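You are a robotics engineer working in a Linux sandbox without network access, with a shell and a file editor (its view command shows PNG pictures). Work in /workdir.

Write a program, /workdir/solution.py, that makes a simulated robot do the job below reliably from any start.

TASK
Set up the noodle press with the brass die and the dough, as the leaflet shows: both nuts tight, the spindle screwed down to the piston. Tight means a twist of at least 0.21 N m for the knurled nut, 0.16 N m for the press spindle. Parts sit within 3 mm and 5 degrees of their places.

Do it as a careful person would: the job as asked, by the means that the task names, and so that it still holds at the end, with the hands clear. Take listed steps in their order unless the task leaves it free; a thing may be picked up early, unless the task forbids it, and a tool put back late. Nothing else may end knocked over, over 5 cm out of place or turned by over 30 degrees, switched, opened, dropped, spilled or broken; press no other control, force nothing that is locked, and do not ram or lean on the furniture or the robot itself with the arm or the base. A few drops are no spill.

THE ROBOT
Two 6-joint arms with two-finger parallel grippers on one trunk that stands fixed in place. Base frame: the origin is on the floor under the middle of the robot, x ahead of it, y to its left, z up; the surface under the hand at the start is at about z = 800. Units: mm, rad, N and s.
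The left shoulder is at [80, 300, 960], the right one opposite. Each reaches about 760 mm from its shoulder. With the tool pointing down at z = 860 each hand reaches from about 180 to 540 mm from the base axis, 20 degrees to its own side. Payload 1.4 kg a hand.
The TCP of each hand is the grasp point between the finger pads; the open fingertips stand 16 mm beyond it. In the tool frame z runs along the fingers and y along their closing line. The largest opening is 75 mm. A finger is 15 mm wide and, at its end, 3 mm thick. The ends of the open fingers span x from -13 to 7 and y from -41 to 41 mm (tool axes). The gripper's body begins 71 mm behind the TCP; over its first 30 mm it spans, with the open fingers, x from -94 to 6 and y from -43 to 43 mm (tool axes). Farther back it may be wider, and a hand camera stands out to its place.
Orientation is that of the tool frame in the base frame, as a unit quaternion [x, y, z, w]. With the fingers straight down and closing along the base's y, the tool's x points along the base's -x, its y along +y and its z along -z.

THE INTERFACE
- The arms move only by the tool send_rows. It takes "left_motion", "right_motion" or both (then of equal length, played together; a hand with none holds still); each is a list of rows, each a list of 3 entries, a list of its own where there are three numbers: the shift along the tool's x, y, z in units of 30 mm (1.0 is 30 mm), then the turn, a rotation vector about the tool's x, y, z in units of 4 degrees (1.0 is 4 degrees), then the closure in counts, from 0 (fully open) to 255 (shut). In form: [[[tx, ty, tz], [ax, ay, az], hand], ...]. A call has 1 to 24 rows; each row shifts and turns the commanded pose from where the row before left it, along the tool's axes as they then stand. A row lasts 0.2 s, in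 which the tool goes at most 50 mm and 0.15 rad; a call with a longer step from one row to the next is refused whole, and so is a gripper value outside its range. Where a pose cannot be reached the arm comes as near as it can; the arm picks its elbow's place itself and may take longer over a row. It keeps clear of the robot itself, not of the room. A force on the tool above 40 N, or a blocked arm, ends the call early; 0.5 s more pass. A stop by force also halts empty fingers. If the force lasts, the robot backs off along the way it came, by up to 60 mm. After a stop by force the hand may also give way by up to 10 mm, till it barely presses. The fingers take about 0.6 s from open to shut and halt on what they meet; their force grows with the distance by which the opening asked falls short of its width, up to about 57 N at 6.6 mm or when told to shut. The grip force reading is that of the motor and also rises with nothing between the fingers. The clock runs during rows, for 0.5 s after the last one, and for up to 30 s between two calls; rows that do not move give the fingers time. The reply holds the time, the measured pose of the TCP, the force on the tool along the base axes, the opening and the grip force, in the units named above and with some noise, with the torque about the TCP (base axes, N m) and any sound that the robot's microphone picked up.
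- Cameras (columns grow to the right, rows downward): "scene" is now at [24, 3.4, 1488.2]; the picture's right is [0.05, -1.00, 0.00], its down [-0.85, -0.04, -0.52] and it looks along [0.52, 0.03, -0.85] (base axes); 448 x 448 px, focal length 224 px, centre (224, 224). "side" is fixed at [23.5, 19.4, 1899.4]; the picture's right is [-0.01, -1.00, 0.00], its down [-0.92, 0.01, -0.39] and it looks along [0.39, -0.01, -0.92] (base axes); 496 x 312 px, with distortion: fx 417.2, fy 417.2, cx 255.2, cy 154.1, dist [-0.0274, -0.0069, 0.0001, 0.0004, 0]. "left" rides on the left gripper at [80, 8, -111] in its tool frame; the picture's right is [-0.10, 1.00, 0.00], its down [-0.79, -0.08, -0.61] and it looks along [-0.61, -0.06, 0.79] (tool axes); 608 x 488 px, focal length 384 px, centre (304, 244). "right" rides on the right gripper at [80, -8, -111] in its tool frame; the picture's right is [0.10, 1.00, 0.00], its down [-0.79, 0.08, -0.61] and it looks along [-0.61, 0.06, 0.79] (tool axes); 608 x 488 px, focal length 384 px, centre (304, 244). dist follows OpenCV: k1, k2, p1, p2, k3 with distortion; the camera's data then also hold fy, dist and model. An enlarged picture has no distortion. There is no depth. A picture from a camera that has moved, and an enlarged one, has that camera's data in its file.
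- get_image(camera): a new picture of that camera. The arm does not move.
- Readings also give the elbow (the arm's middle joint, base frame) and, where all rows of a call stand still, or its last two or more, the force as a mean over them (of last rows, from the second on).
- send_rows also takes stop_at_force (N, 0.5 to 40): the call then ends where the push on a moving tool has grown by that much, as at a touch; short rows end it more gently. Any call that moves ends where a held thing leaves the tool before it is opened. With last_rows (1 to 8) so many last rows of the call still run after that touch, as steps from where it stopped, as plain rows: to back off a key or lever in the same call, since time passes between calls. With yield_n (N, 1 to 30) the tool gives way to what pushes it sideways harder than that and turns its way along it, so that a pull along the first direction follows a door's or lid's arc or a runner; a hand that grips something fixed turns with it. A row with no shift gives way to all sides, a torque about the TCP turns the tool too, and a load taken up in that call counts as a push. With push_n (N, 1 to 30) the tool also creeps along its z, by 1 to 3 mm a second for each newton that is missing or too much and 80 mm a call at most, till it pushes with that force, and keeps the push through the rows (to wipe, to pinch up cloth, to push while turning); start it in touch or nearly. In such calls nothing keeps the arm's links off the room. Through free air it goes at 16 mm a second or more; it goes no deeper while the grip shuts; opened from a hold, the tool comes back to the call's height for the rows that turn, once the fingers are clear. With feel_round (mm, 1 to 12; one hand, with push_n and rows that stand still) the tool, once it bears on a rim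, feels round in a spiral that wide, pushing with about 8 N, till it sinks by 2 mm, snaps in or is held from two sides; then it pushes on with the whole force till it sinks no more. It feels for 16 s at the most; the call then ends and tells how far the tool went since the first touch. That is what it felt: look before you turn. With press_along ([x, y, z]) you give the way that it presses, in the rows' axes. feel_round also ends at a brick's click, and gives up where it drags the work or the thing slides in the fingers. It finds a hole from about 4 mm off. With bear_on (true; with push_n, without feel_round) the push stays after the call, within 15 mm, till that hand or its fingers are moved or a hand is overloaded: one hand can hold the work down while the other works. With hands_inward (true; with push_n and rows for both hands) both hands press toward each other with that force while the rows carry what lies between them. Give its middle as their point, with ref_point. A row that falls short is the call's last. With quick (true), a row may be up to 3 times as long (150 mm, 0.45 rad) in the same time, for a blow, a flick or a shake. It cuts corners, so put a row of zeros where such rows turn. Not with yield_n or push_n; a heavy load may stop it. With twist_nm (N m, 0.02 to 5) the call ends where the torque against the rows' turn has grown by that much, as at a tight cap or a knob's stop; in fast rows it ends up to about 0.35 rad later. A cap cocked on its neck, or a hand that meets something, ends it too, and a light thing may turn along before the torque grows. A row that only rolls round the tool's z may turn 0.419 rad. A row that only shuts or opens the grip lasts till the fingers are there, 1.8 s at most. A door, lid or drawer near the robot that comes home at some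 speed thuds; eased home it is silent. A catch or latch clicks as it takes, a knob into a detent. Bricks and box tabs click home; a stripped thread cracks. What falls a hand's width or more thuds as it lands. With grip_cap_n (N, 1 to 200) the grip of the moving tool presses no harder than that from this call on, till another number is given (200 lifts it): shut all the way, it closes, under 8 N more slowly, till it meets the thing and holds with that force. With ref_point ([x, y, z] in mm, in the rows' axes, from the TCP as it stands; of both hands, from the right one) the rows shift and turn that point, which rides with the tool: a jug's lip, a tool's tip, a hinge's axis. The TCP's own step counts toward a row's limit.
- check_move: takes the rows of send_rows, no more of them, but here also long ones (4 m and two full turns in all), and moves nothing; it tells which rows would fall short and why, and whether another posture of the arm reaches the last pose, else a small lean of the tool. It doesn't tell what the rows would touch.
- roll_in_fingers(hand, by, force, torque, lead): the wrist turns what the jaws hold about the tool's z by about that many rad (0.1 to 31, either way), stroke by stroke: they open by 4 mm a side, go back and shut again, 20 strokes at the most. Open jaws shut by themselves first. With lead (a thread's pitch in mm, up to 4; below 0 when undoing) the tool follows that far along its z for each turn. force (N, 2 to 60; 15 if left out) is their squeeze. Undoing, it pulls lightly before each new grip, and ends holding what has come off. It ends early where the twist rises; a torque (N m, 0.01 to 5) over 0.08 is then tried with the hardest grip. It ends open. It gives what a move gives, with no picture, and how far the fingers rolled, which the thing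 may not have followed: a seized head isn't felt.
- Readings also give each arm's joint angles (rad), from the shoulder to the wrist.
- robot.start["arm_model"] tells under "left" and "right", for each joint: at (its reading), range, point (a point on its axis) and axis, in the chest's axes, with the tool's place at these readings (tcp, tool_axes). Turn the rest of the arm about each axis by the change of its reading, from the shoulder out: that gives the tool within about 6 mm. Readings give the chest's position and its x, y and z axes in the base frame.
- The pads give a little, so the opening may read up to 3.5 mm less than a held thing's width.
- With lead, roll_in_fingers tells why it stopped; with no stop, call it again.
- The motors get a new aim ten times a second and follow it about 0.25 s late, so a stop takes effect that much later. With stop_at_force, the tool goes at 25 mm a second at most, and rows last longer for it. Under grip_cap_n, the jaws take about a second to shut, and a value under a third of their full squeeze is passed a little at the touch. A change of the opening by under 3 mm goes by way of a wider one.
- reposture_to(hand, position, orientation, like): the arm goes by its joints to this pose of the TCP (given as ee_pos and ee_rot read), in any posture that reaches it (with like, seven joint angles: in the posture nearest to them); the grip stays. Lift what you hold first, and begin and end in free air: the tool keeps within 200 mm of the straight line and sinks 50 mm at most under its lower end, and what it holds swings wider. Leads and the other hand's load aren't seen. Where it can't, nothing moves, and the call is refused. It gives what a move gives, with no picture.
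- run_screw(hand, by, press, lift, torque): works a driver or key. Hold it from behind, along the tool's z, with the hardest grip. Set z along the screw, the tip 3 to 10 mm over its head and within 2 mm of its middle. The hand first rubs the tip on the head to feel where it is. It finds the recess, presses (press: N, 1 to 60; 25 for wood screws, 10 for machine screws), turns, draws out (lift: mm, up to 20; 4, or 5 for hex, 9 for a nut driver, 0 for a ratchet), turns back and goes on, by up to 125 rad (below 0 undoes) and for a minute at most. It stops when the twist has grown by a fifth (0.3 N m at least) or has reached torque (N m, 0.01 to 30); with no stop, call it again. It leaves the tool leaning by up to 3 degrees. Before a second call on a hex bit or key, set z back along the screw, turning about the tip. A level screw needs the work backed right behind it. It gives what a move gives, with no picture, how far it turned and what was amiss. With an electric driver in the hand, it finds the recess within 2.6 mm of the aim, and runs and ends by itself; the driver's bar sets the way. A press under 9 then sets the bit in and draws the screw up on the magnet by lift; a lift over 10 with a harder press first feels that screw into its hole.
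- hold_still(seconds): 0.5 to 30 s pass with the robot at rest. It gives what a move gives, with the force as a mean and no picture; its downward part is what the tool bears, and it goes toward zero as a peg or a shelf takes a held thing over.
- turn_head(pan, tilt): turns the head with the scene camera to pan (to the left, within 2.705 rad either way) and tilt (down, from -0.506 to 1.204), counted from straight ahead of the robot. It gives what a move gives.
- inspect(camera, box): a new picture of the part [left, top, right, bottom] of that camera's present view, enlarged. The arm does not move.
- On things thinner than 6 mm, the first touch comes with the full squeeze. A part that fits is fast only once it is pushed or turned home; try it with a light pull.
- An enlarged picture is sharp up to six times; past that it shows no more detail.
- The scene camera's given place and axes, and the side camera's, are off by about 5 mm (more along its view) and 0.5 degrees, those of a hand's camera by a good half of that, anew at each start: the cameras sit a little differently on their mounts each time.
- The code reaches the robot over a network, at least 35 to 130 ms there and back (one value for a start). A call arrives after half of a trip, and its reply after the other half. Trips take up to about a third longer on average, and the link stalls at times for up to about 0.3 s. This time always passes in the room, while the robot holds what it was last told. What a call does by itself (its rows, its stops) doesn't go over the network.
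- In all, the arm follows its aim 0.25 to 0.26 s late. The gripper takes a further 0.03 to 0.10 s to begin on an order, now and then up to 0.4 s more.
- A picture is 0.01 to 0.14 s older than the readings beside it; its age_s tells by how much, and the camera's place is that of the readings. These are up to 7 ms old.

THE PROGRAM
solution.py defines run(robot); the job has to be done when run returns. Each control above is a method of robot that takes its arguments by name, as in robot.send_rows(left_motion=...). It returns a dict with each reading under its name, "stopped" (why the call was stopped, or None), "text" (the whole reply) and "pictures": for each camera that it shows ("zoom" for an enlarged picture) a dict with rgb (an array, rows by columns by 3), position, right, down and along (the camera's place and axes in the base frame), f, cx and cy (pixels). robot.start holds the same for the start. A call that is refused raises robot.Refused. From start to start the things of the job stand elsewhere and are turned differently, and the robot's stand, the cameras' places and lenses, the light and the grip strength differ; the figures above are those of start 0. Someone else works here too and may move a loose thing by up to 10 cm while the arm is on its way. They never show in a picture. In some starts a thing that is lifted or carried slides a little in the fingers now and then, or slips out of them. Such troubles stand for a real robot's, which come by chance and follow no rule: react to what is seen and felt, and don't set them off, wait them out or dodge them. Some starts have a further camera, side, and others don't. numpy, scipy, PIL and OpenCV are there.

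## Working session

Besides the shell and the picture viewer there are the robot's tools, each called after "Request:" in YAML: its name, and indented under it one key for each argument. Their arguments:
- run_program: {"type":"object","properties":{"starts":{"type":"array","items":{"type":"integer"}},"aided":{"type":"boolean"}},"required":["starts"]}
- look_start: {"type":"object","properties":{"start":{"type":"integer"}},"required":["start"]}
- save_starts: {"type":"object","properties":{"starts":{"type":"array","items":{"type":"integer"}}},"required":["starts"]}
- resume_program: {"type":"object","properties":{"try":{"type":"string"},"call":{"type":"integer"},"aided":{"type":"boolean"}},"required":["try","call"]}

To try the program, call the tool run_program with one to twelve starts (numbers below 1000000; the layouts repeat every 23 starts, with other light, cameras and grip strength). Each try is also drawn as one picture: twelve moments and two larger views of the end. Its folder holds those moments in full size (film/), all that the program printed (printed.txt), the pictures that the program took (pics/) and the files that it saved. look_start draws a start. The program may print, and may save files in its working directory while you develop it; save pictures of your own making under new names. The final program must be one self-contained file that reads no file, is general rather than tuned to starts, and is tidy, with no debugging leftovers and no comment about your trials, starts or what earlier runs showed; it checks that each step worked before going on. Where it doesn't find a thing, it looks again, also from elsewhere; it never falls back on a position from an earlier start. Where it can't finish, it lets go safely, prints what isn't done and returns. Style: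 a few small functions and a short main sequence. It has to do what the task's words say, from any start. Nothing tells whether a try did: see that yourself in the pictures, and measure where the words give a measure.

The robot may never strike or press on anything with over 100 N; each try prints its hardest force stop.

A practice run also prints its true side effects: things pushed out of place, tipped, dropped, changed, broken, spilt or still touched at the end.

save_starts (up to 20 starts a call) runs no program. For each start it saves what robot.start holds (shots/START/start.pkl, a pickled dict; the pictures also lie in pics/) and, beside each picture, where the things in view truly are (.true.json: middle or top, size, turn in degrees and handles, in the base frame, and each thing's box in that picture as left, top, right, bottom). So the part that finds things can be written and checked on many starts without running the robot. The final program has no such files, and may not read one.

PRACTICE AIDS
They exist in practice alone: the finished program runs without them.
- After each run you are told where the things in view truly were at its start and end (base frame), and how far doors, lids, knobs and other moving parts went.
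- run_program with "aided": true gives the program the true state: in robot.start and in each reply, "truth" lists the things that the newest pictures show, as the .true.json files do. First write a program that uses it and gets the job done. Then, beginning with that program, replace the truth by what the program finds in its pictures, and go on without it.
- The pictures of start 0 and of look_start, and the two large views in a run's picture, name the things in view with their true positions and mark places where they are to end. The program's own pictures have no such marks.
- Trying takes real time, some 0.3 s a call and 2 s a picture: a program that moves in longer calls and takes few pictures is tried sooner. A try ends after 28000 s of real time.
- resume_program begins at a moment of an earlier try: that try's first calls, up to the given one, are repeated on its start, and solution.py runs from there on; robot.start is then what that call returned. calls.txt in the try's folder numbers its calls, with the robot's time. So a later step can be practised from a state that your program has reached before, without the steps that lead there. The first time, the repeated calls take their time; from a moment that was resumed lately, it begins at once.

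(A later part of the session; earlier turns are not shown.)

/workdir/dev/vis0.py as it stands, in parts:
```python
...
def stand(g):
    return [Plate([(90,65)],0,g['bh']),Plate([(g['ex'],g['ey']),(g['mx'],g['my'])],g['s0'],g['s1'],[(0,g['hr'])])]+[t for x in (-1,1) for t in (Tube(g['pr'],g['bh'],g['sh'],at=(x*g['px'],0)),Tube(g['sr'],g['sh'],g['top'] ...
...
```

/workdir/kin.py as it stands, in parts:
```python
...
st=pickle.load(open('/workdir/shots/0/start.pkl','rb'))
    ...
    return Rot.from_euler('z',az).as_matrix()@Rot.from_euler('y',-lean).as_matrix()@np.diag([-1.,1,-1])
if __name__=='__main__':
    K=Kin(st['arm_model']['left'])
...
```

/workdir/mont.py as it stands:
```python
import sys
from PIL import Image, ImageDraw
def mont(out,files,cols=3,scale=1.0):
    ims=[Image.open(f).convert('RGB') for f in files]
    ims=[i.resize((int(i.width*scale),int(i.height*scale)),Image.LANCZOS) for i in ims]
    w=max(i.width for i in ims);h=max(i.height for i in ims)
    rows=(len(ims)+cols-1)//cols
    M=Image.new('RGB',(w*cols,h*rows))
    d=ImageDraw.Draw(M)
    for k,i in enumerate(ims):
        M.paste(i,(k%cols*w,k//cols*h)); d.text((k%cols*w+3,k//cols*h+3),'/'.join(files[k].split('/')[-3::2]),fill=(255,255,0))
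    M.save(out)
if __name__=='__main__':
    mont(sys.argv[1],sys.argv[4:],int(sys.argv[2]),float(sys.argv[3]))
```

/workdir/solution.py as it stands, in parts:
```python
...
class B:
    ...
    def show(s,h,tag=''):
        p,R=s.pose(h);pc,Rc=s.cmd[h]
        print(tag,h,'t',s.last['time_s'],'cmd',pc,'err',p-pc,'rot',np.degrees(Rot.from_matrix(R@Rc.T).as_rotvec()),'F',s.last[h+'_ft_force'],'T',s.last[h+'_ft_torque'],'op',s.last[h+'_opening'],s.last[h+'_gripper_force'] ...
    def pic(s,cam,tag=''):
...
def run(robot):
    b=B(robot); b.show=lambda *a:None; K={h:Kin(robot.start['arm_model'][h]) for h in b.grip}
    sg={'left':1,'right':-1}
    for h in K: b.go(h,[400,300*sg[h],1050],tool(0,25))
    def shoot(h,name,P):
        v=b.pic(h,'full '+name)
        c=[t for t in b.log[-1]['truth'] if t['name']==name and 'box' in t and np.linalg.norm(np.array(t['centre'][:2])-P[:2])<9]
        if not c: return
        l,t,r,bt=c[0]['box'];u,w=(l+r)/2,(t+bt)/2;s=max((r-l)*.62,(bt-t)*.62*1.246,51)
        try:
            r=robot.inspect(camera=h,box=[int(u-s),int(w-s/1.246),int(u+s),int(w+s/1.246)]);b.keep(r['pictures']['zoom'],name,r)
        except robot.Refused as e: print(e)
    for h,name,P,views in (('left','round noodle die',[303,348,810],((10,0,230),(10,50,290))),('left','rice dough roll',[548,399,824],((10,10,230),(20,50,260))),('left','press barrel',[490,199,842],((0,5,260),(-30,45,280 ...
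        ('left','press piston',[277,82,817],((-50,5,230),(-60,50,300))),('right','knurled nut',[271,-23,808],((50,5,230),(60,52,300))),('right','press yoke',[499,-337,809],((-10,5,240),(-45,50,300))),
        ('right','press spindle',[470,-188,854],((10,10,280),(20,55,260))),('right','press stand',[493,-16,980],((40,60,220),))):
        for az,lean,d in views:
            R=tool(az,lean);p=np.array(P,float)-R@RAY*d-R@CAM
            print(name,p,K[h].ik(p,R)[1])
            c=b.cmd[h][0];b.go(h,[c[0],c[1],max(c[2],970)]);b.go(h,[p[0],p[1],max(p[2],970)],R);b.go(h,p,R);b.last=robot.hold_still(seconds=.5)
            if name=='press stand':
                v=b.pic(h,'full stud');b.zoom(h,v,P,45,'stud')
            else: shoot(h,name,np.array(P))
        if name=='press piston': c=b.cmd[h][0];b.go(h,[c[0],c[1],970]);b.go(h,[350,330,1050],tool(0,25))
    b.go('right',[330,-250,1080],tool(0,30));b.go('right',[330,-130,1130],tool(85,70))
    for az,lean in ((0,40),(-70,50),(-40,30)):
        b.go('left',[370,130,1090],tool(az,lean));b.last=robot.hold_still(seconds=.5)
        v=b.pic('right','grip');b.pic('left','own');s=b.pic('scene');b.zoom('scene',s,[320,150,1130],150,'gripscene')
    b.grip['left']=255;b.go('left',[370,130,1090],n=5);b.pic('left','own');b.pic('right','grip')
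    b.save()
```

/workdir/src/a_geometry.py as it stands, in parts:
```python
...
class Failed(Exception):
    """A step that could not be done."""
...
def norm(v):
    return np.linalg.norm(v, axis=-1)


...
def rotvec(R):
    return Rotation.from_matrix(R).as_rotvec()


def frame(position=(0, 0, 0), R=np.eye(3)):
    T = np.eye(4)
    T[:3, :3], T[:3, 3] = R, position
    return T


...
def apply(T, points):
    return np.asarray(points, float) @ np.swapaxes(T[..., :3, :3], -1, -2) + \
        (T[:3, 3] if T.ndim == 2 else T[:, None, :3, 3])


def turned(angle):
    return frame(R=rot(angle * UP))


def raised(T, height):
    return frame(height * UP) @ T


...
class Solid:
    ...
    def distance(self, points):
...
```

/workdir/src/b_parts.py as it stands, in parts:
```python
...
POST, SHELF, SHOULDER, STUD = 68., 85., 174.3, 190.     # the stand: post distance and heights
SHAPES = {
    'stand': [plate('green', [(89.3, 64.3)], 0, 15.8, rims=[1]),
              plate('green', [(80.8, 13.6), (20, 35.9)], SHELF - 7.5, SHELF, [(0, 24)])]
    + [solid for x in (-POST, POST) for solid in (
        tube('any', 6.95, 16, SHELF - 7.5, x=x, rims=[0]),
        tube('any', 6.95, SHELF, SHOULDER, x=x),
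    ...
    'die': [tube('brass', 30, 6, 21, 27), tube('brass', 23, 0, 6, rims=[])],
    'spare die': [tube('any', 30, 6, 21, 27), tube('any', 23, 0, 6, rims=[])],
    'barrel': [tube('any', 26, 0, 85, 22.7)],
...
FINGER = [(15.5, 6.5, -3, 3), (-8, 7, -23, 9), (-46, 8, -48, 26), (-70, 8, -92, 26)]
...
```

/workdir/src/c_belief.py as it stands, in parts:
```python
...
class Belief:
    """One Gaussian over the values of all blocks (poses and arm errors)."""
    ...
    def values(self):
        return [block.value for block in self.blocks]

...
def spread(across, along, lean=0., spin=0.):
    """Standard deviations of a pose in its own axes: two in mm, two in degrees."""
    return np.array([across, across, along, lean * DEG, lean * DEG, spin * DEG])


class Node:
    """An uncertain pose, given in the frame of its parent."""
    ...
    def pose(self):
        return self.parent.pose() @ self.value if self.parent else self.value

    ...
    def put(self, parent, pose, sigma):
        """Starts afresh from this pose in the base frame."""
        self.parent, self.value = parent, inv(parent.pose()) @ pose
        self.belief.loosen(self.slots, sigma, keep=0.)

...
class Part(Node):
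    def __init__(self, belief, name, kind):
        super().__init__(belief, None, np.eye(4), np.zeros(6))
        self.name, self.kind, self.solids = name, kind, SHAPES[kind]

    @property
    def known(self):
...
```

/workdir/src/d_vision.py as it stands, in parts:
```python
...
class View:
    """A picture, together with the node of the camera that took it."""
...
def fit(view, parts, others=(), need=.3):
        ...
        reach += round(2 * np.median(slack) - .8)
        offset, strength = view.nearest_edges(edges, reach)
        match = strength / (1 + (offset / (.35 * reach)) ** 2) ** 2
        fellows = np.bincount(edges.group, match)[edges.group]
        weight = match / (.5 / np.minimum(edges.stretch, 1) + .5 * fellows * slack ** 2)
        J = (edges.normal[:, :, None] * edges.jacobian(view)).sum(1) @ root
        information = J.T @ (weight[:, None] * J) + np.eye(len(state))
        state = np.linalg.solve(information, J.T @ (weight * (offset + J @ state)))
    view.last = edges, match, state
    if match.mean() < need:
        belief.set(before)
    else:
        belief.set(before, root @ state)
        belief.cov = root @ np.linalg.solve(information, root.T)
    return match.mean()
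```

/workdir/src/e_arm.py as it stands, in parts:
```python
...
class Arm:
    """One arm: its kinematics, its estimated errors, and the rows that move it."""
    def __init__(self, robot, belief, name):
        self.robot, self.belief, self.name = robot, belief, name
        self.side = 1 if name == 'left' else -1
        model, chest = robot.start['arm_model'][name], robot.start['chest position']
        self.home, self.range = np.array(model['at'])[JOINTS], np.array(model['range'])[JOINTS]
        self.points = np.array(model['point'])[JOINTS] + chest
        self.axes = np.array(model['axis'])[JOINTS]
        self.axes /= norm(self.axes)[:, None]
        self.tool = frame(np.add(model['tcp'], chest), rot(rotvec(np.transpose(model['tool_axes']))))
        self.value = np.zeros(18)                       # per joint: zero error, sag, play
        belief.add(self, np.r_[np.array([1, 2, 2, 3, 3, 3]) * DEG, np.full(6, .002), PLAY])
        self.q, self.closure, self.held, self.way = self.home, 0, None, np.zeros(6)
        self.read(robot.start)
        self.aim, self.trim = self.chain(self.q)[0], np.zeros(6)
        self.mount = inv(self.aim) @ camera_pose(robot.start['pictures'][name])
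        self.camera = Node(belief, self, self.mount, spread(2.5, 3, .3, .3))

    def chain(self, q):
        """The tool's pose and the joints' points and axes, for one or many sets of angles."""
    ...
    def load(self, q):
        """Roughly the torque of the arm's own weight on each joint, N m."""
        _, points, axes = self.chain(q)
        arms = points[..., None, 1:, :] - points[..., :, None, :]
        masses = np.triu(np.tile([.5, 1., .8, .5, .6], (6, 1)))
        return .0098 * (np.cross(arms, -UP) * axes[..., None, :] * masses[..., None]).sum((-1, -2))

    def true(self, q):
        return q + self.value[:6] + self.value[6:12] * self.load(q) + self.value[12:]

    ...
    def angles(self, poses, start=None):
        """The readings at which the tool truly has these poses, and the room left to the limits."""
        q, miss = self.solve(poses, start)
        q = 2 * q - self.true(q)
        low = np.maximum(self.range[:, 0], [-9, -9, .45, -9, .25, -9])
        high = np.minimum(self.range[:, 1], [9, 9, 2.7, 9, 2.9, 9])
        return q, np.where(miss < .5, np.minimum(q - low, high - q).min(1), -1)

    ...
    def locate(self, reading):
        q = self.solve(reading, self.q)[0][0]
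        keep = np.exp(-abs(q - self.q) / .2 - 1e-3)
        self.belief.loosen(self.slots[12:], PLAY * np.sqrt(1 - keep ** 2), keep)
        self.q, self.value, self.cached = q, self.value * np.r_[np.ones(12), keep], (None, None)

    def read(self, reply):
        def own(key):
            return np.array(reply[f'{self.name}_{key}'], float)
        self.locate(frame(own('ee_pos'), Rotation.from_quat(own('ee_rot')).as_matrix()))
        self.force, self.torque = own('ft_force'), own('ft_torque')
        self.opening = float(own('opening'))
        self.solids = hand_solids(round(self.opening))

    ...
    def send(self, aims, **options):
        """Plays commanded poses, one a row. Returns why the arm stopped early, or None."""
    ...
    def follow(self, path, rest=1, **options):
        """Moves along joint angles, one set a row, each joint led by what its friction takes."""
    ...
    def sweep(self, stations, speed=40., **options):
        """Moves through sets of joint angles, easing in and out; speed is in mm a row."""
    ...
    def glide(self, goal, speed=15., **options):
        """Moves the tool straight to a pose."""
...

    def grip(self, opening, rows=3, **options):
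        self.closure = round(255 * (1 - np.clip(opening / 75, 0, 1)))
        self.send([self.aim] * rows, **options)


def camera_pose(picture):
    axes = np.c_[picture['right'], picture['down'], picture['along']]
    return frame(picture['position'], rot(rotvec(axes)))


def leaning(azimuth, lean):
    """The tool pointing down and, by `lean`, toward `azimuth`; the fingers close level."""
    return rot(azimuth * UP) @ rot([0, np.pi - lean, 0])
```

```bash
cd /workdir; python3 - <<'E'
import re
s=open('src/c_belief.py').read()
s=s.replace("""        self.name, self.kind, self.solids = name, kind, SHAPES[kind]

""","""        self.name, self.kind = name, kind

    @property
    def solids(self):
        return SHAPES[self.kind]

""")
open('src/c_belief.py','w').write(s)
s=open('src/b_parts.py').read()
s+='''

def hand_balls(opening, side):
    """Balls (x, y, z, radius) that fill the hand, its camera and its wrist."""
    levels = np.array([14, 8, 1, -8, -18, -30, -44, -58])
    near, far, thick = (np.interp(-levels, -np.array(FINGER)[:, 0], column)
                        for column in np.array(FINGER).T[1:])
    balls = [np.c_[x, way * (opening + thick) / 2, levels, thick / 2]
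             for way in (-1, 1) for x in (near - thick / 2, far + thick / 2)]
    balls += [[(x, y, -84, 23)] for x in (-74, -12) for y in (-42, 0, 42)]
    return np.vstack(balls + [[(80, 8 * side, -114, 21), (45, 0, -120, 16), (-42, 0, -135, 45)]])
'''
open('src/b_parts.py','w').write(s)
s=open('src/e_arm.py').read()
s=s.replace('''    def grip(self, opening, rows=3, **options):''','''    def settle(self, q, tolerance=.5):
        """Homes in on joint angles. A joint can only be placed finely while it slides, so
        each round backs all of them off a little and comes in again with a better aim."""
        T, points, axes = self.chain(q)
        ways = np.array(np.meshgrid(*[(-1, 1)] * 6)).reshape(6, -1).T
        shifts = -(ways * BACK_OFF) @ np.cross(axes, T[:3, 3] - points)
        way = ways[np.argmin(norm(shifts[:, :2]) - shifts[:, 2].clip(max=8))]
        for _ in range(5):
            self.follow([q - k * way * BACK_OFF for k in (1.2, 1, .6, .2, 0)], rest=3)
            miss = inv(T) @ self.chain(self.q)[0]
            self.trim = np.clip(self.trim + .85 * (q - self.q), -.06, .06)
            if norm(miss[:3, 3]) + 30 * norm(rotvec(miss[:3, :3])) < tolerance + .3:
                break

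    def resync(self):
        """Gives the arm an absolute aim, which a stop or a search leaves unknown."""
        self.aim = self.chain(self.q + self.trim)[0]
        self.read(self.robot.reposture_to(
            hand=self.name, position=self.aim[:3, 3].tolist(), like=np.insert(self.q, 2, 0).tolist(),
            orientation=Rotation.from_matrix(self.aim[:3, :3]).as_quat().tolist()))

    def grip(self, opening, rows=3, **options):''')
s=s.replace('''PLAY =''','''BACK_OFF = np.array([14, 20, 18, 22, 22, 22]) * 1e-3
PLAY =''')
open('src/e_arm.py','w').write(s)
E
cat > src/f_cell.py <<'E'


# ---------------------------------------------------------------- the work cell

class Cell:
    """The robot, the things before it, and the ways to see them and to move among them."""

    def __init__(self, robot):
        self.robot, self.belief = robot, Belief()
        self.lenses = robot.start['pictures']
        self.table = Node(self.belief, None, raised(np.eye(4), TABLE), spread(0, 1.5))
        self.arms = [Arm(robot, self.belief, name) for name in ('left', 'right')]
        self.parts = {name: Part(self.belief, name, name.replace('second ', ''))
                      for name in (*SHAPES, 'second nut')}
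        picture = robot.turn_head(pan=0., tilt=1.) and robot.get_image(camera='scene')['pictures']['scene']
        self.head = Node(self.belief, None, camera_pose(picture), spread(4, 6, .5, .5))

    def known(self, but=()):
        return [part for part in self.parts.values() if part.known and part not in but]

    def view(self, arm=None, points=None):
        """A picture from a hand or the head, enlarged to hold the points if any are given."""
        name, camera = (arm.name, arm.camera) if arm else ('scene', self.head)
        if points is None:
            picture = self.robot.get_image(camera=name)['pictures'][name]
        else:
            lens, seen = self.lenses[name], apply(inv(camera.pose()), points)
            size = np.array(lens['rgb'].shape[1::-1])
            pixels = size / 2 + lens['f'] * seen[:, :2] / np.maximum(seen[:, 2:], 1)
            half = size / 2 * np.clip(((np.ptp(pixels, axis=0) + 16) / size).max(), 1 / 6, 1)
            middle = np.clip((pixels.min(0) + pixels.max(0)) / 2, half, size - half)
            box = np.r_[np.ceil(middle - half), middle + half].astype(int).tolist()
            picture = self.robot.inspect(camera=name, box=box)['pictures']['zoom']
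        if arm:
            arm.locate(camera_pose(picture) @ inv(arm.mount))
        return View(picture, camera)

    def match(self, view, parts, need=.3):
        return fit(view, parts, self.known(but=parts) + self.arms, need)

    def clearance(self, arm, q, opening, ignore=(), load=True):
        """For each set of readings, the least gap between the arm with its load and the rest."""
        tool, joints, _ = arm.chain(arm.true(q))
        balls = hand_balls(opening, arm.side)
        if arm.held and load:
            corners = apply(arm.held.value, arm.held.corners())
            balls = np.r_[balls, np.c_[corners, np.ones(len(corners))]]
        links = [joints[:, 4], joints[:, 3]] + [joints[:, 3] + k * (joints[:, 2] - joints[:, 3])
                                                for k in (.25, .5)]
        points = np.concatenate([apply(tool, balls[:, :3]), np.stack(links, 1)], 1)
        radii = np.r_[balls[:, 3], np.full(len(links), 45)]
        gaps = points[..., 2] - self.table.pose()[2, 3] - radii
        gaps[:, :32] += 12 * (not load)
        for part in self.known(but=(arm.held, *ignore)):
            local = apply(inv(part.pose()), points)
            corners = part.corners()
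            near = ((local > corners.min(0) - 85) & (local < corners.max(0) + 85)).all(-1)
            for solid in part.solids if near.any() else ():
                gaps[near] = np.minimum(gaps[near], solid.distance(local[near]) - radii[near.nonzero()[1]])
        return gaps.min(1)

    def travel(self, arm, goal, speed=40.):
        """Takes the arm to these readings by the best of some ways over and round things."""
        best = np.inf, None
        for rise, fall, fold in np.ndindex(5, 5, 3):
            up = np.eye(6)[1] * -.15
            stations = np.array([arm.q, arm.q + rise * up, goal + fall * up, goal])
            stations[1:3, 1:3] += fold * np.array([-.2, .2])
            path = np.vstack([np.linspace(a, b, n, endpoint=False) for a, b, n in
                              zip(stations, stations[1:], (5, 16, 5))] + [goal])
            steps = norm(np.diff(arm.chain(path)[0][:, :3, 3], axis=0))
            if steps.sum() > best[0] or ((path < arm.range[:, 0]) | (path > arm.range[:, 1])).any():
                continue
            gaps = self.clearance(arm, path, arm.opening)
            cost = steps.sum() + steps @ (35 - np.minimum(gaps[1:], gaps[:-1])).clip(0) ** 2 / 30
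            if cost < best[0] and gaps.min() >= min(3, gaps[0] - 1, gaps[-1] - 1):
                best = cost, path
        if best[1] is None:
            raise Failed(f'the {arm.name} hand finds no free way')
        if arm.sweep(best[1][1:], speed):
            raise Failed(f'the {arm.name} hand met something on its way')

    def park(self, arm):
        self.travel(arm, arm.angles(frame((250, 520 * arm.side, 1050),
                                          leaning(50 * DEG * arm.side, 25 * DEG)))[0][0])
E
cat > dev/tail.py <<'E'


# ================================================================ DEV
import pickle,sys,types,time,base64,zlib,io,traceback
np.set_printoptions(precision=2,suppress=True,linewidth=170)
_LOG=[];_TXT=open('log.txt','w');_N=[0];_ST={}
def say(*a):
    print('%5.0f #%d'%(_ST.get('t',0),_N[0]),*a,file=_TXT,flush=True)
class Spy:
    def __init__(s,r): s._r=r; s.start=r.start; s.Refused=r.Refused
    def __getattr__(s,n):
        f=getattr(s._r,n)
        def g(**k):
            r=f(**k);_N[0]+=1;_ST['t']=r.get('time_s',_ST.get('t',0));_ST['reply']=r
            if r.get('truth'): _ST['truth']=r['truth']
            if r.get('pictures'): _ST['pic']=list(r['pictures'].values())[0]
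            if r.get('stopped'): say('STOP',n,r['stopped'])
            if 'heard' in r or 'sound' in r: say('SOUND',r.get('heard'),r.get('sound'))
            elif any(w in r.get('text','') for w in ('thud','click','crack')): say('TEXT',[l for l in r['text'].split('\n') if any(w in l for w in ('thud','click','crack'))])
            return r
        return g
class _P(pickle.Pickler):
    def persistent_id(s,o):
        if isinstance(o,Spy): return 'robot'
        if isinstance(o,(type,types.FunctionType)) and globals().get(o.__name__) is o and o.__module__==Spy.__module__: return o.__name__
class _U(pickle.Unpickler):
    def persistent_load(s,i): return s.robot if i=='robot' else globals()[i]
    def find_class(s,m,n):
        if n=='_make': return _make
        return super().find_class(m,n)
def _make(c): return object.__new__(c)
def _reduce(s,o):
    if isinstance(o,(Cell,Belief,Node,Arm,Solid)): return _make,(type(o),),o.__dict__
    return NotImplemented
_P.reducer_override=_reduce
def _dumps(o):
    sys.modules.setdefault(_make.__module__,types.ModuleType(_make.__module__))._make=_make
    b=io.BytesIO();p=_P(b);pid=p.persistent_id;p.dump(o);return b.getvalue()
_P.persistent_id=lambda s,o,f=_P.persistent_id: None if o is _make else f(s,o)
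def _loads(b,robot=None):
    u=_U(io.BytesIO(b));u.robot=robot;return u.load()
def checkpoint(cell,tag):
    cell.lenses={k:dict(f=v['f'],rgb=np.zeros(v['rgb'].shape[:2]+(0,))) for k,v in cell.lenses.items()}
    open(f'ck_{tag}.pkl','wb').write(_dumps((cell,_N[0])));say('CHECKPOINT',tag)
def _draw(v,text,flip):
    im=np.ascontiguousarray(v.rgb[...,::-1])
    if hasattr(v,'last'):
        for u,w in zip(v.last[0].pixel,v.last[1]): cv2.circle(im,tuple(int(x) for x in u*8),6,(0,255,255) if w>.3 else (0,0,255),-1,cv2.LINE_AA,3)
    if flip: im=np.ascontiguousarray(im[::-1,::-1])
    cv2.putText(im,text,(3,14),0,.5,(255,0,255),1,cv2.LINE_AA);return im
_match=Cell.match
def _m(self,view,parts,need=.3):
    rel=lambda:[apply(inv(view.camera.pose()),p.pose()[:3,3]) for p in parts]
    state=_dumps(self) if _ST.get('keep') else None
    a=rel();q=_match(self,view,parts,need);b=rel();names='+'.join(p.name for p in parts)
    cam=getattr(view.camera.parent,'name','scene');k=len(_LOG)
    say('  fit',k,cam,'f%d'%view.f,names,'q %.2f'%q,'z %.1f'%(norm(view.last[2]) if hasattr(view,'last') else -1),*[np.round(y-x,1) for x,y in zip(a,b)])
    cv2.imwrite('f%03d.jpg'%k,_draw(view,f'{k} {names} {q:.2f}',cam!='scene'))
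    _LOG.append(1)
    if state: pickle.dump(dict(state=state,pic=_ST['pic'],cam=cam,parts=[p.name for p in parts]),open('s%03d.pkl'%k,'wb'))
    return q
Cell.match=_m
_settle=Arm.settle
def _s(self,q,*a,**k):
    n=_N[0];_settle(self,q,*a,**k);T=self.chain(q)[0];M=self.chain(self.q)[0]
    say('  settle',_N[0]-n,'miss',np.round(M[:3,3]-T[:3,3],1),'dq',np.round((self.q-q)*1e3),'trim',np.round(self.trim*1e3))
Arm.settle=_s
NAMES={'press stand':'stand','round noodle die':'die','flat noodle die':'spare die','press barrel':'barrel','rice dough roll':'dough','press piston':'piston','press yoke':'yoke','knurled nut':'nut','press spindle':'spindle','spindle block':'block','dough board':'board'}
def from_truth(cell):
    cell.view()
    for t in _ST['truth']:
        n=NAMES.get(t['name'])
        if not n: continue
        if n=='nut' and cell.parts[n].known: n='second nut'
        cell.parts[n].put(cell.table,frame((*t['centre'][:2],t['foot_top_z'][0]))@turned(t['yaw']*DEG),spread(4,0 if t['foot_top_z'][0]<802 else .7,0,2 if n in('stand','yoke','spindle','block','board') else 0))
def run(robot):
    try: dev(Spy(robot))
    except Exception: say(traceback.format_exc());print('EXC')
E
cat > build.py <<'E'
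import sys,glob,base64,zlib
# build.py [dev-main.py [checkpoint.pkl]]
s=''.join(open(f).read() for f in sorted(glob.glob('/workdir/src/[a-z]_*.py')))
if len(sys.argv)>1:
    s+='\n_run=globals().get("run")\n'+open('/workdir/dev/tail.py').read()
    if len(sys.argv)>2: s+='CK=zlib.decompress(base64.b64decode(%r))\n'%base64.b64encode(zlib.compress(open(sys.argv[2],'rb').read()))
    s+=open(sys.argv[1]).read()
else: s=s.replace('    view.last = edges, match, state\n','')
compile(s,'solution.py','exec');open('/workdir/solution.py','w').write(s)
E
cat > dev/m1.py <<'E'
RAY=np.array([-.61,0,.79])-.3*np.array([-.79,0,-.61]);RAY/=norm(RAY)
def vantage(cell,arm,P,az,lean,d):
    R=leaning(az,lean);T=frame(P-R@(RAY*d+arm.mount[:3,3]),R);q,room=arm.angles(T)
    return q[0],room[0],cell.clearance(arm,q,75)[0]
def dev(robot):
    cell=Cell(robot);_ST['keep']=1
    for arm in cell.arms:
        arm.resync();arm.glide(frame((400,300*arm.side,1050),leaning(0,25*DEG)),40);cell.park(arm)
    from_truth(cell);stand=cell.parts['stand'];S=stand.pose()
    cell.match(cell.view(None,apply(S,stand.corners())),[stand])
    for arm,names in zip(cell.arms,(('stand','die','dough','barrel','piston'),('stand','yoke','nut','spindle'))):
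        for n in names:
            p=cell.parts[n];P=apply(p.pose(),p.corners()).mean(0);d=P-arm.points[0];az0=np.arctan2(d[1],d[0])
            for lean,dist in ((20,400),(35,380)) if n=='stand' else ((0,230),(20,220),(45,240)):
                for daz in (0,15,-15,30,-30):
                    for more in (0,30,60):
                        q,room,gap=vantage(cell,arm,P,az0+daz*DEG,lean*DEG,dist+more)
                        if room>.05 and gap>25: break
                    else: continue
                    break
                else: say('skip',n,lean);continue
                say(n,lean,daz,more,room,gap);cell.travel(arm,q)
                if n=='stand': arm.settle(q)
                else: arm.send([arm.aim]*3)
                cell.match(cell.view(arm),[p])
                if n!='stand': cell.match(cell.view(arm,apply(p.pose(),p.corners())),[p])
                else: cell.match(cell.view(arm,apply(p.pose(),[(POST,0,165),(POST,0,195)])),[p])
        cell.park(arm)
    checkpoint(cell,'end')
E
python3 build.py dev/m1.py; cat > dev/sim.py <<'E'
"offline smoke test: a kinematic fake robot with blank pictures"
import sys,os,pickle,json,numpy as np
from scipy.spatial.transform import Rotation as Rot
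os.makedirs('/tmp/simrun',exist_ok=True);os.chdir('/tmp/simrun')
G={'__name__':'solution'};exec(compile(open('/workdir/solution.py').read(),'/workdir/solution.py','exec'),G)
class R:
    class Refused(Exception): pass
    def __init__(s,n):
        s.start=pickle.load(open(f'/workdir/shots/{n}/start.pkl','rb'));s.st={k:v for k,v in s.start.items() if k not in('pictures','arm_model','text')}
        th={}
        for f in ('scene','left','right','side'):
            p=f'/workdir/shots/{n}/pics/000_{f}.true.json'
            if os.path.exists(p):
                for t in json.load(open(p))['things']: th[t['name'],tuple(t['centre'])]=t
        s.truth=list(th.values());s.T={h:G['frame'](s.st[h+'_ee_pos'],Rot.from_quat(s.st[h+'_ee_rot']).as_matrix()) for h in('left','right')}
        s.M={h:np.linalg.inv(s.T[h])@G['camera_pose'](s.start['pictures'][h]) for h in s.T}
    def rep(s):
        for h,T in s.T.items(): s.st[h+'_ee_pos']=T[:3,3];s.st[h+'_ee_rot']=Rot.from_matrix(T[:3,:3]).as_quat()
        return dict(s.st)
    def send_rows(s,**k):
        for h in s.T:
            for t,a,c in k.get(h+'_motion',[]):
                assert np.linalg.norm(t)*30<=50 and np.linalg.norm(a)*4*np.pi/180<=.15
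                s.T[h]=s.T[h]@G['frame'](np.array(t)*30,G['rot'](np.radians(a)*4));s.st[h+'_opening']=75*(1-c/255);s.st['time_s']+=.2
        s.st['time_s']+=.5;return s.rep()
    def turn_head(s,**k): return s.rep()
    def hold_still(s,**k): return s.rep()
    def reposture_to(s,hand,position,orientation,like=None): s.T[hand]=G['frame'](position,Rot.from_quat(orientation).as_matrix());return s.rep()
    def pic(s,c):
        p=dict(s.start['pictures'][c]);p['rgb']=p['rgb']*0+100
        if c in s.T:
            T=s.T[c]@s.M[c];p.update(position=T[:3,3],right=T[:3,0],down=T[:3,1],along=T[:3,2])
        return p
    def get_image(s,camera): return dict(pictures={camera:s.pic(camera)},truth=s.truth)
    def inspect(s,camera,box): return dict(pictures={'zoom':s.pic(camera)},truth=s.truth)
G['run'](R(int(sys.argv[1])));print(open('log.txt').read()[-int(sys.argv[2]) if len(sys.argv)>2 else -3000:])
E
time python3 dev/sim.py 12 2500
```

```text
45 0 0 0.5378679576634782 56.07940406919752
   43 #47   fit 17 left f383 barrel q 0.00 z 0.0 [0. 0. 0.]
   43 #48   fit 18 left f383 barrel q 0.00 z 0.0 [0. 0. 0.]
   43 #48 piston 0 0 0 0.4145403829596561 68.88061270424203
   47 #51   fit 19 left f383 piston q 0.00 z 0.0 [0. 0. 0.]
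   47 #52   fit 20 left f383 piston q 0.00 z 0.0 [0. 0. 0.]
   47 #52 piston 20 0 0 0.5078486438840946 60.60521305488666
   49 #55   fit 21 left f383 piston q 0.00 z 0.0 [0. 0. 0.]
   49 #56   fit 22 left f383 piston q 0.00 z 0.0 [0. 0. 0.]
   49 #56 piston 45 30 0 0.11310665218378269 61.534869489450536
   53 #59   fit 23 left f383 piston q 0.00 z 0.0 [0. 0. 0.]
   53 #60   fit 24 left f383 piston q 0.00 z 0.0 [0. 0. 0.]
   55 #61 skip stand 20
   55 #61 stand 35 0 0 0.5453407662002129 128.09366789854374
   65 #65   settle 3 miss [ 0.1  0.  -0.2] dq [ 0.  0.  0. -1.  0. -0.] trim [ -6. -19. -19.  23. -18.  16.]
   65 #66   fit 25 right f383 stand q 0.00 z 0.0 [0. 0. 0.]
   65 #67   fit 26 right f383 stand q 0.00 z 0.0 [0. 0. 0.]
   65 #67 yoke 0 0 0 0.3946402234552351 75.19199334667711
   69 #70   fit 27 right f383 yoke q 0.00 z 0.0 [0. 0. 0.]
   69 #71   fit 28 right f383 yoke q 0.00 z 0.0 [0. 0. 0.]
   69 #71 yoke 20 0 0 0.5581408269065551 72.2635170652248
   71 #74   fit 29 right f383 yoke q 0.00 z 0.0 [0. 0. 0.]
   71 #75   fit 30 right f383 yoke q 0.00 z 0.0 [0. 0. 0.]
   71 #75 yoke 45 30 0 0.09650634268738711 71.39827468983695
   75 #78   fit 31 right f383 yoke q 0.00 z 0.0 [0. 0. 0.]
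   75 #79   fit 32 right f383 yoke q 0.00 z 0.0 [0. 0. 0.]
   75 #79 nut 0 0 0 0.2892390934560267 82.19362214374651
   79 #82   fit 33 right f383 nut q 0.00 z 0.0 [0. 0. 0.]
   79 #83   fit 34 right f383 nut q 0.00 z 0.0 [0. 0. 0.]
   79 #83 nut 20 0 0 0.7722476111452601 72.48473247360933
   81 #86   fit 35 right f383 nut q 0.00 z 0.0 [0. 0. 0.]
   81 #87   fit 36 right f383 nut q 0.00 z 0.0 [0. 0. 0.]
   81 #87 nut 45 0 0 0.0699752009874608 69.13641869548393
   84 #90   fit 37 right f383 nut q 0.00 z 0.0 [0. 0. 0.]
   84 #91   fit 38 right f383 nut q 0.00 z 0.0 [0. 0. 0.]
   84 #91 skip spindle 0
   84 #91 spindle 20 0 0 0.07395063170158217 46.244844021710286
   88 #94   fit 39 right f383 spindle q 0.00 z 0.0 [0. 0. 0.]
   88 #95   fit 40 right f383 spindle q 0.00 z 0.0 [0. 0. 0.]
   88 #95 spindle 45 0 0 0.8260267760294289 71.11081810119684
   90 #98   fit 41 right f383 spindle q 0.00 z 0.0 [0. 0. 0.]
   90 #99   fit 42 right f383 spindle q 0.00 z 0.0 [0. 0. 0.]
   94 #100 CHECKPOINT end

real	1m0.669s
user	1m25.842s
sys	0m4.939s
```

Request:
run_program:
  starts: [12,2]
  aided: true

```text
start 12: the program ran to its end; ended at 149 s after 104 calls; force stops 0; side effects: none; picture: runs/008_start12/film.png
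truly, at the start (base frame, mm): press stand middle [504.0, 50.0, 895.0], turned 64.0 degrees; round noodle die middle [321.0, 1.0, 810.0], turned -88.0 degrees; press barrel middle [545.0, 223.0, 842.0], turned 82.0 degrees; rice dough roll middle [314.0, 113.0, 824.0], turned -147.0 degrees; press piston middle [372.0, 355.0, 817.0], turned 76.0 degrees; press yoke middle [361.0, -162.0, 809.0], turned 149.0 degrees; knurled nut middle [443.0, -336.0, 808.0], turned -72.0 degrees; knurled nut middle [286.0, -277.0, 808.0], turned -124.0 degrees; press spindle middle [597.0, -203.0, 854.0], turned -83.0 degrees; dough board middle [460.0, 310.0, 804.0], turned -86.0 degrees; flat noodle die middle [350.0, 205.0, 810.0], turned -90.0 degrees; spindle block middle [597.0, -203.0, 822.0], turned -98.0 degrees; steel bowl middle [590.0, -545.0, 830.0], turned 90.0 degrees; leaflet middle [742.0, 158.0, 933.0], turned -86.0 degrees; tea towel middle [700.0, 568.0, 803.0]; round chopping block middle [470.0, -710.0, 825.0], turned 90.0 degrees
truly, at the end (base frame, mm): press stand middle [504.0, 50.0, 895.0], turned 64.0 degrees; round noodle die middle [321.0, 1.0, 810.0], turned -88.0 degrees; press barrel middle [545.0, 223.0, 842.0], turned 82.0 degrees; rice dough roll middle [314.0, 113.0, 824.0], turned -147.0 degrees; press piston middle [372.0, 355.0, 817.0], turned 76.0 degrees; press yoke middle [361.0, -162.0, 809.0], turned 149.0 degrees; knurled nut middle [443.0, -336.0, 808.0], turned -72.0 degrees; knurled nut middle [286.0, -277.0, 808.0], turned -124.0 degrees; press spindle middle [597.0, -203.0, 854.0], turned -83.0 degrees; round chopping block middle [470.0, -710.0, 825.0], turned 90.0 degrees; dough board middle [460.0, 310.0, 804.0], turned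 -86.0 degrees; steel bowl middle [590.0, -545.0, 830.0], turned 90.0 degrees; flat noodle die middle [350.0, 205.0, 810.0], turned -90.0 degrees

start 2: the program ran to its end; ended at 164 s after 99 calls; force stops 0; side effects: none; picture: runs/008_start2/film.png
truly, at the start (base frame, mm): press stand middle [447.0, -24.0, 895.0], turned -110.0 degrees; round noodle die middle [316.0, 290.0, 810.0], turned -86.0 degrees; press barrel middle [300.0, 125.0, 842.0], turned 11.0 degrees; rice dough roll middle [511.0, 278.0, 824.0], turned 124.0 degrees; press piston middle [509.0, 196.0, 817.0], turned 141.0 degrees; press yoke middle [265.0, -19.0, 809.0], turned -85.0 degrees; knurled nut middle [291.0, -157.0, 808.0], turned -92.0 degrees; knurled nut middle [436.0, -303.0, 808.0], turned -118.0 degrees; press spindle middle [470.0, -205.0, 854.0], turned -87.0 degrees; dough board middle [410.0, 310.0, 804.0], turned -86.0 degrees; spindle block middle [469.0, -205.0, 822.0], turned -102.0 degrees; flat noodle die middle [300.0, 205.0, 810.0], turned -90.0 degrees; steel bowl middle [540.0, -545.0, 830.0], turned 90.0 degrees; leaflet middle [696.0, 112.0, 933.0], turned -85.0 degrees; tea towel middle [650.0, 568.0, 803.0]; round chopping block middle [420.0, -710.0, 825.0], turned 90.0 degrees
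truly, at the end (base frame, mm): press stand middle [447.0, -24.0, 895.0], turned -110.0 degrees; round noodle die middle [316.0, 290.0, 810.0], turned -86.0 degrees; press barrel middle [300.0, 125.0, 842.0], turned 11.0 degrees; rice dough roll middle [511.0, 278.0, 824.0], turned 124.0 degrees; press piston middle [491.0, 203.0, 817.0], turned 144.0 degrees; press yoke middle [265.0, -19.0, 809.0], turned -85.0 degrees; knurled nut middle [291.0, -157.0, 808.0], turned -92.0 degrees; knurled nut middle [436.0, -303.0, 808.0], turned -118.0 degrees; press spindle middle [470.0, -205.0, 854.0], turned -87.0 degrees; round chopping block middle [420.0, -710.0, 825.0], turned 90.0 degrees; dough board middle [410.0, 310.0, 804.0], turned -86.0 degrees; steel bowl middle [540.0, -545.0, 830.0], turned 90.0 degrees; flat noodle die middle [300.0, 205.0, 810.0], turned -90.0 degrees; chilli powder jar lid middle [600.0, -715.0, 864.0], turned 110.0 degrees; spindle block middle [469.0, -205.0, 822.0], turned -102.0 degrees
```

```bash
cd /workdir; cut -c1-130 runs/008_start12/log.txt | grep -v '#[0-9]* [a-z]* [0-9]* ' ; grep -e settle -e stand -e piston runs/008_start2/log.txt | cut -c1-130
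```

```text
   12 #10 skip stand 20
   57 #42 skip barrel 0
   86 #63 skip stand 20
  133 #95 skip spindle 0
  149 #104 CHECKPOINT end
   13 #10   fit 0 scene f1211 stand q 0.62 z 1.6 [-7.3 -9.1  1. ]
   13 #10 skip stand 20
   13 #10 stand 35 0 0 0.5320653214238276 252.95456648321462
   29 #15   settle 4 miss [-0.5 -0.1 -0.2] dq [ 3. -1.  1.  0.  5.  3.] trim [-4. -4. -1. -1. -4. -3.]
   29 #16   fit 1 left f383 stand q 0.72 z 1.4 [-8.  -1.9 -0.6]
   29 #17   fit 2 left f2333 stand q 0.53 z 1.3 [-0.  -0.1 -0. ]
   73 #49 skip piston 0
   73 #49 piston 20 0 0 0.7467022109297992 49.092217091457144
   80 #52   fit 19 left f383 piston q 0.53 z 0.7 [2.1 1.6 1.8]
   80 #53   fit 20 left f1565 piston q 0.38 z 1.2 [ 0.1  0.1 -0.2]
   80 #53 piston 45 0 0 0.3517531880220939 62.535234259120216
   86 #56   fit 21 left f383 piston q 0.10 z 3.0 [0. 0. 0.]
   86 #57   fit 22 left f1896 piston q 0.11 z 2.0 [0. 0. 0.]
   92 #58 skip stand 20
   92 #58 stand 35 0 0 0.5082052074243446 132.98665060377274
  108 #64   settle 5 miss [1.2 0.4 0.5] dq [-1.  4. -4. -0.  0.  2.] trim [-0. -6. -4.  2. -3. -0.]
  108 #65   fit 23 right f383 stand q 0.62 z 2.0 [26.7 18.   4.7]
  108 #66   fit 24 right f2309 stand q 0.52 z 1.8 [ 0.2 -0.4  0.1]
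```

```bash
cd /workdir; grep -e fit -e settle runs/008_start12/log.txt | cut -c10-110; python3 mont.py v/a.png 4 .66 runs/008_start12/f0{02,04,06,08,12,14,16,18,22,28,30,36}.jpg
```

```text
   fit 0 scene f1093 stand q 0.72 z 1.1 [-6.2 -3.3  2.8]
   settle 5 miss [0.1 0.2 0.4] dq [-2. -2.  1. -2. -4. -2.] trim [ 0. -8.  2.  2.  2.  6.]
   fit 1 left f383 stand q 0.72 z 1.4 [ 0.4 -0.6  2.2]
   fit 2 left f2333 stand q 0.68 z 1.3 [-0.  -0.1  0.4]
   fit 3 left f383 die q 0.41 z 0.3 [ 0.4 -0.4 -0.1]
   fit 4 left f1510 die q 0.29 z 0.8 [0. 0. 0.]
   fit 5 left f383 die q 0.42 z 1.3 [0.3 1.9 2.1]
   fit 6 left f1598 die q 0.24 z 1.2 [0. 0. 0.]
   fit 7 left f383 die q 0.38 z 0.8 [ 0.3 -0.2  0.2]
   fit 8 left f2011 die q 0.28 z 1.1 [0. 0. 0.]
   fit 9 left f383 dough q 0.36 z 0.9 [-0.9 -0.7 -1.7]
   fit 10 left f1715 dough q 0.38 z 1.2 [-0.2  0.2 -0.6]
   fit 11 left f383 dough q 0.43 z 1.7 [-0.3  0.2  1.4]
   fit 12 left f1462 dough q 0.41 z 1.3 [-0.1 -0.1  0.6]
   fit 13 left f383 dough q 0.47 z 1.1 [ 1.5 -0.3  1.1]
   fit 14 left f1565 dough q 0.35 z 1.0 [ 0.  -0.2  0.2]
   fit 15 left f383 barrel q 0.84 z 0.8 [-0.1  2.2  2.3]
   fit 16 left f1001 barrel q 0.72 z 0.4 [-0.  -0.  -0.1]
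   fit 17 left f383 barrel q 0.62 z 2.8 [-1.2  0.1 -0.5]
   fit 18 left f1014 barrel q 0.67 z 1.0 [-0.1  0.  -0.3]
   fit 19 left f383 piston q 0.51 z 0.4 [-0.3 -0.9 -0.3]
   fit 20 left f1960 piston q 0.47 z 1.1 [-0.   0.1  0.3]
   fit 21 left f383 piston q 0.38 z 0.5 [-0.1 -0.2  0.2]
   fit 22 left f1835 piston q 0.38 z 1.0 [ 0.1 -0.1 -0.1]
   fit 23 left f383 piston q 0.58 z 0.7 [-0.6 -0.6 -0.8]
   fit 24 left f2046 piston q 0.38 z 0.5 [ 0.1 -0.   0. ]
   settle 5 miss [ 0.1 -0.4  1. ] dq [-3.  2. -7.  7. -4.  0.] trim [ 2. -8.  2. -7.  0.  1.]
   fit 25 right f383 stand q 0.69 z 1.8 [ 15.2 -11.    3.2]
   fit 26 right f2333 stand q 0.70 z 0.8 [ 0.   0.2 -0.3]
   fit 27 right f383 yoke q 0.43 z 1.1 [-1.5 -0.7 -2.6]
   fit 28 right f817 yoke q 0.27 z 0.4 [0. 0. 0.]
   fit 29 right f383 yoke q 0.28 z 2.2 [0. 0. 0.]
   fit 30 right f777 yoke q 0.22 z 2.6 [0. 0. 0.]
   fit 31 right f383 yoke q 0.46 z 1.4 [ 0.9 -0.1  3.6]
   fit 32 right f767 yoke q 0.34 z 1.0 [ 0.  -0.1  0.4]
   fit 33 right f383 nut q 0.36 z 1.2 [-2.5  3.6  3. ]
   fit 34 right f2311 nut q 0.17 z 1.8 [0. 0. 0.]
   fit 35 right f383 nut q 0.23 z 3.4 [0. 0. 0.]
   fit 36 right f2311 nut q 0.13 z 3.6 [0. 0. 0.]
   fit 37 right f383 nut q 0.23 z 4.1 [0. 0. 0.]
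   fit 38 right f2311 nut q 0.17 z 5.8 [0. 0. 0.]
   fit 39 right f383 spindle q 0.34 z 1.1 [0.4 3.1 3.8]
   fit 40 right f1387 spindle q 0.12 z 0.9 [0. 0. 0.]
2   fit 41 right f383 spindle q 0.14 z 1.2 [0. 0. 0.]
3   fit 42 right f1196 spindle q 0.13 z 1.6 [0. 0. 0.]
```

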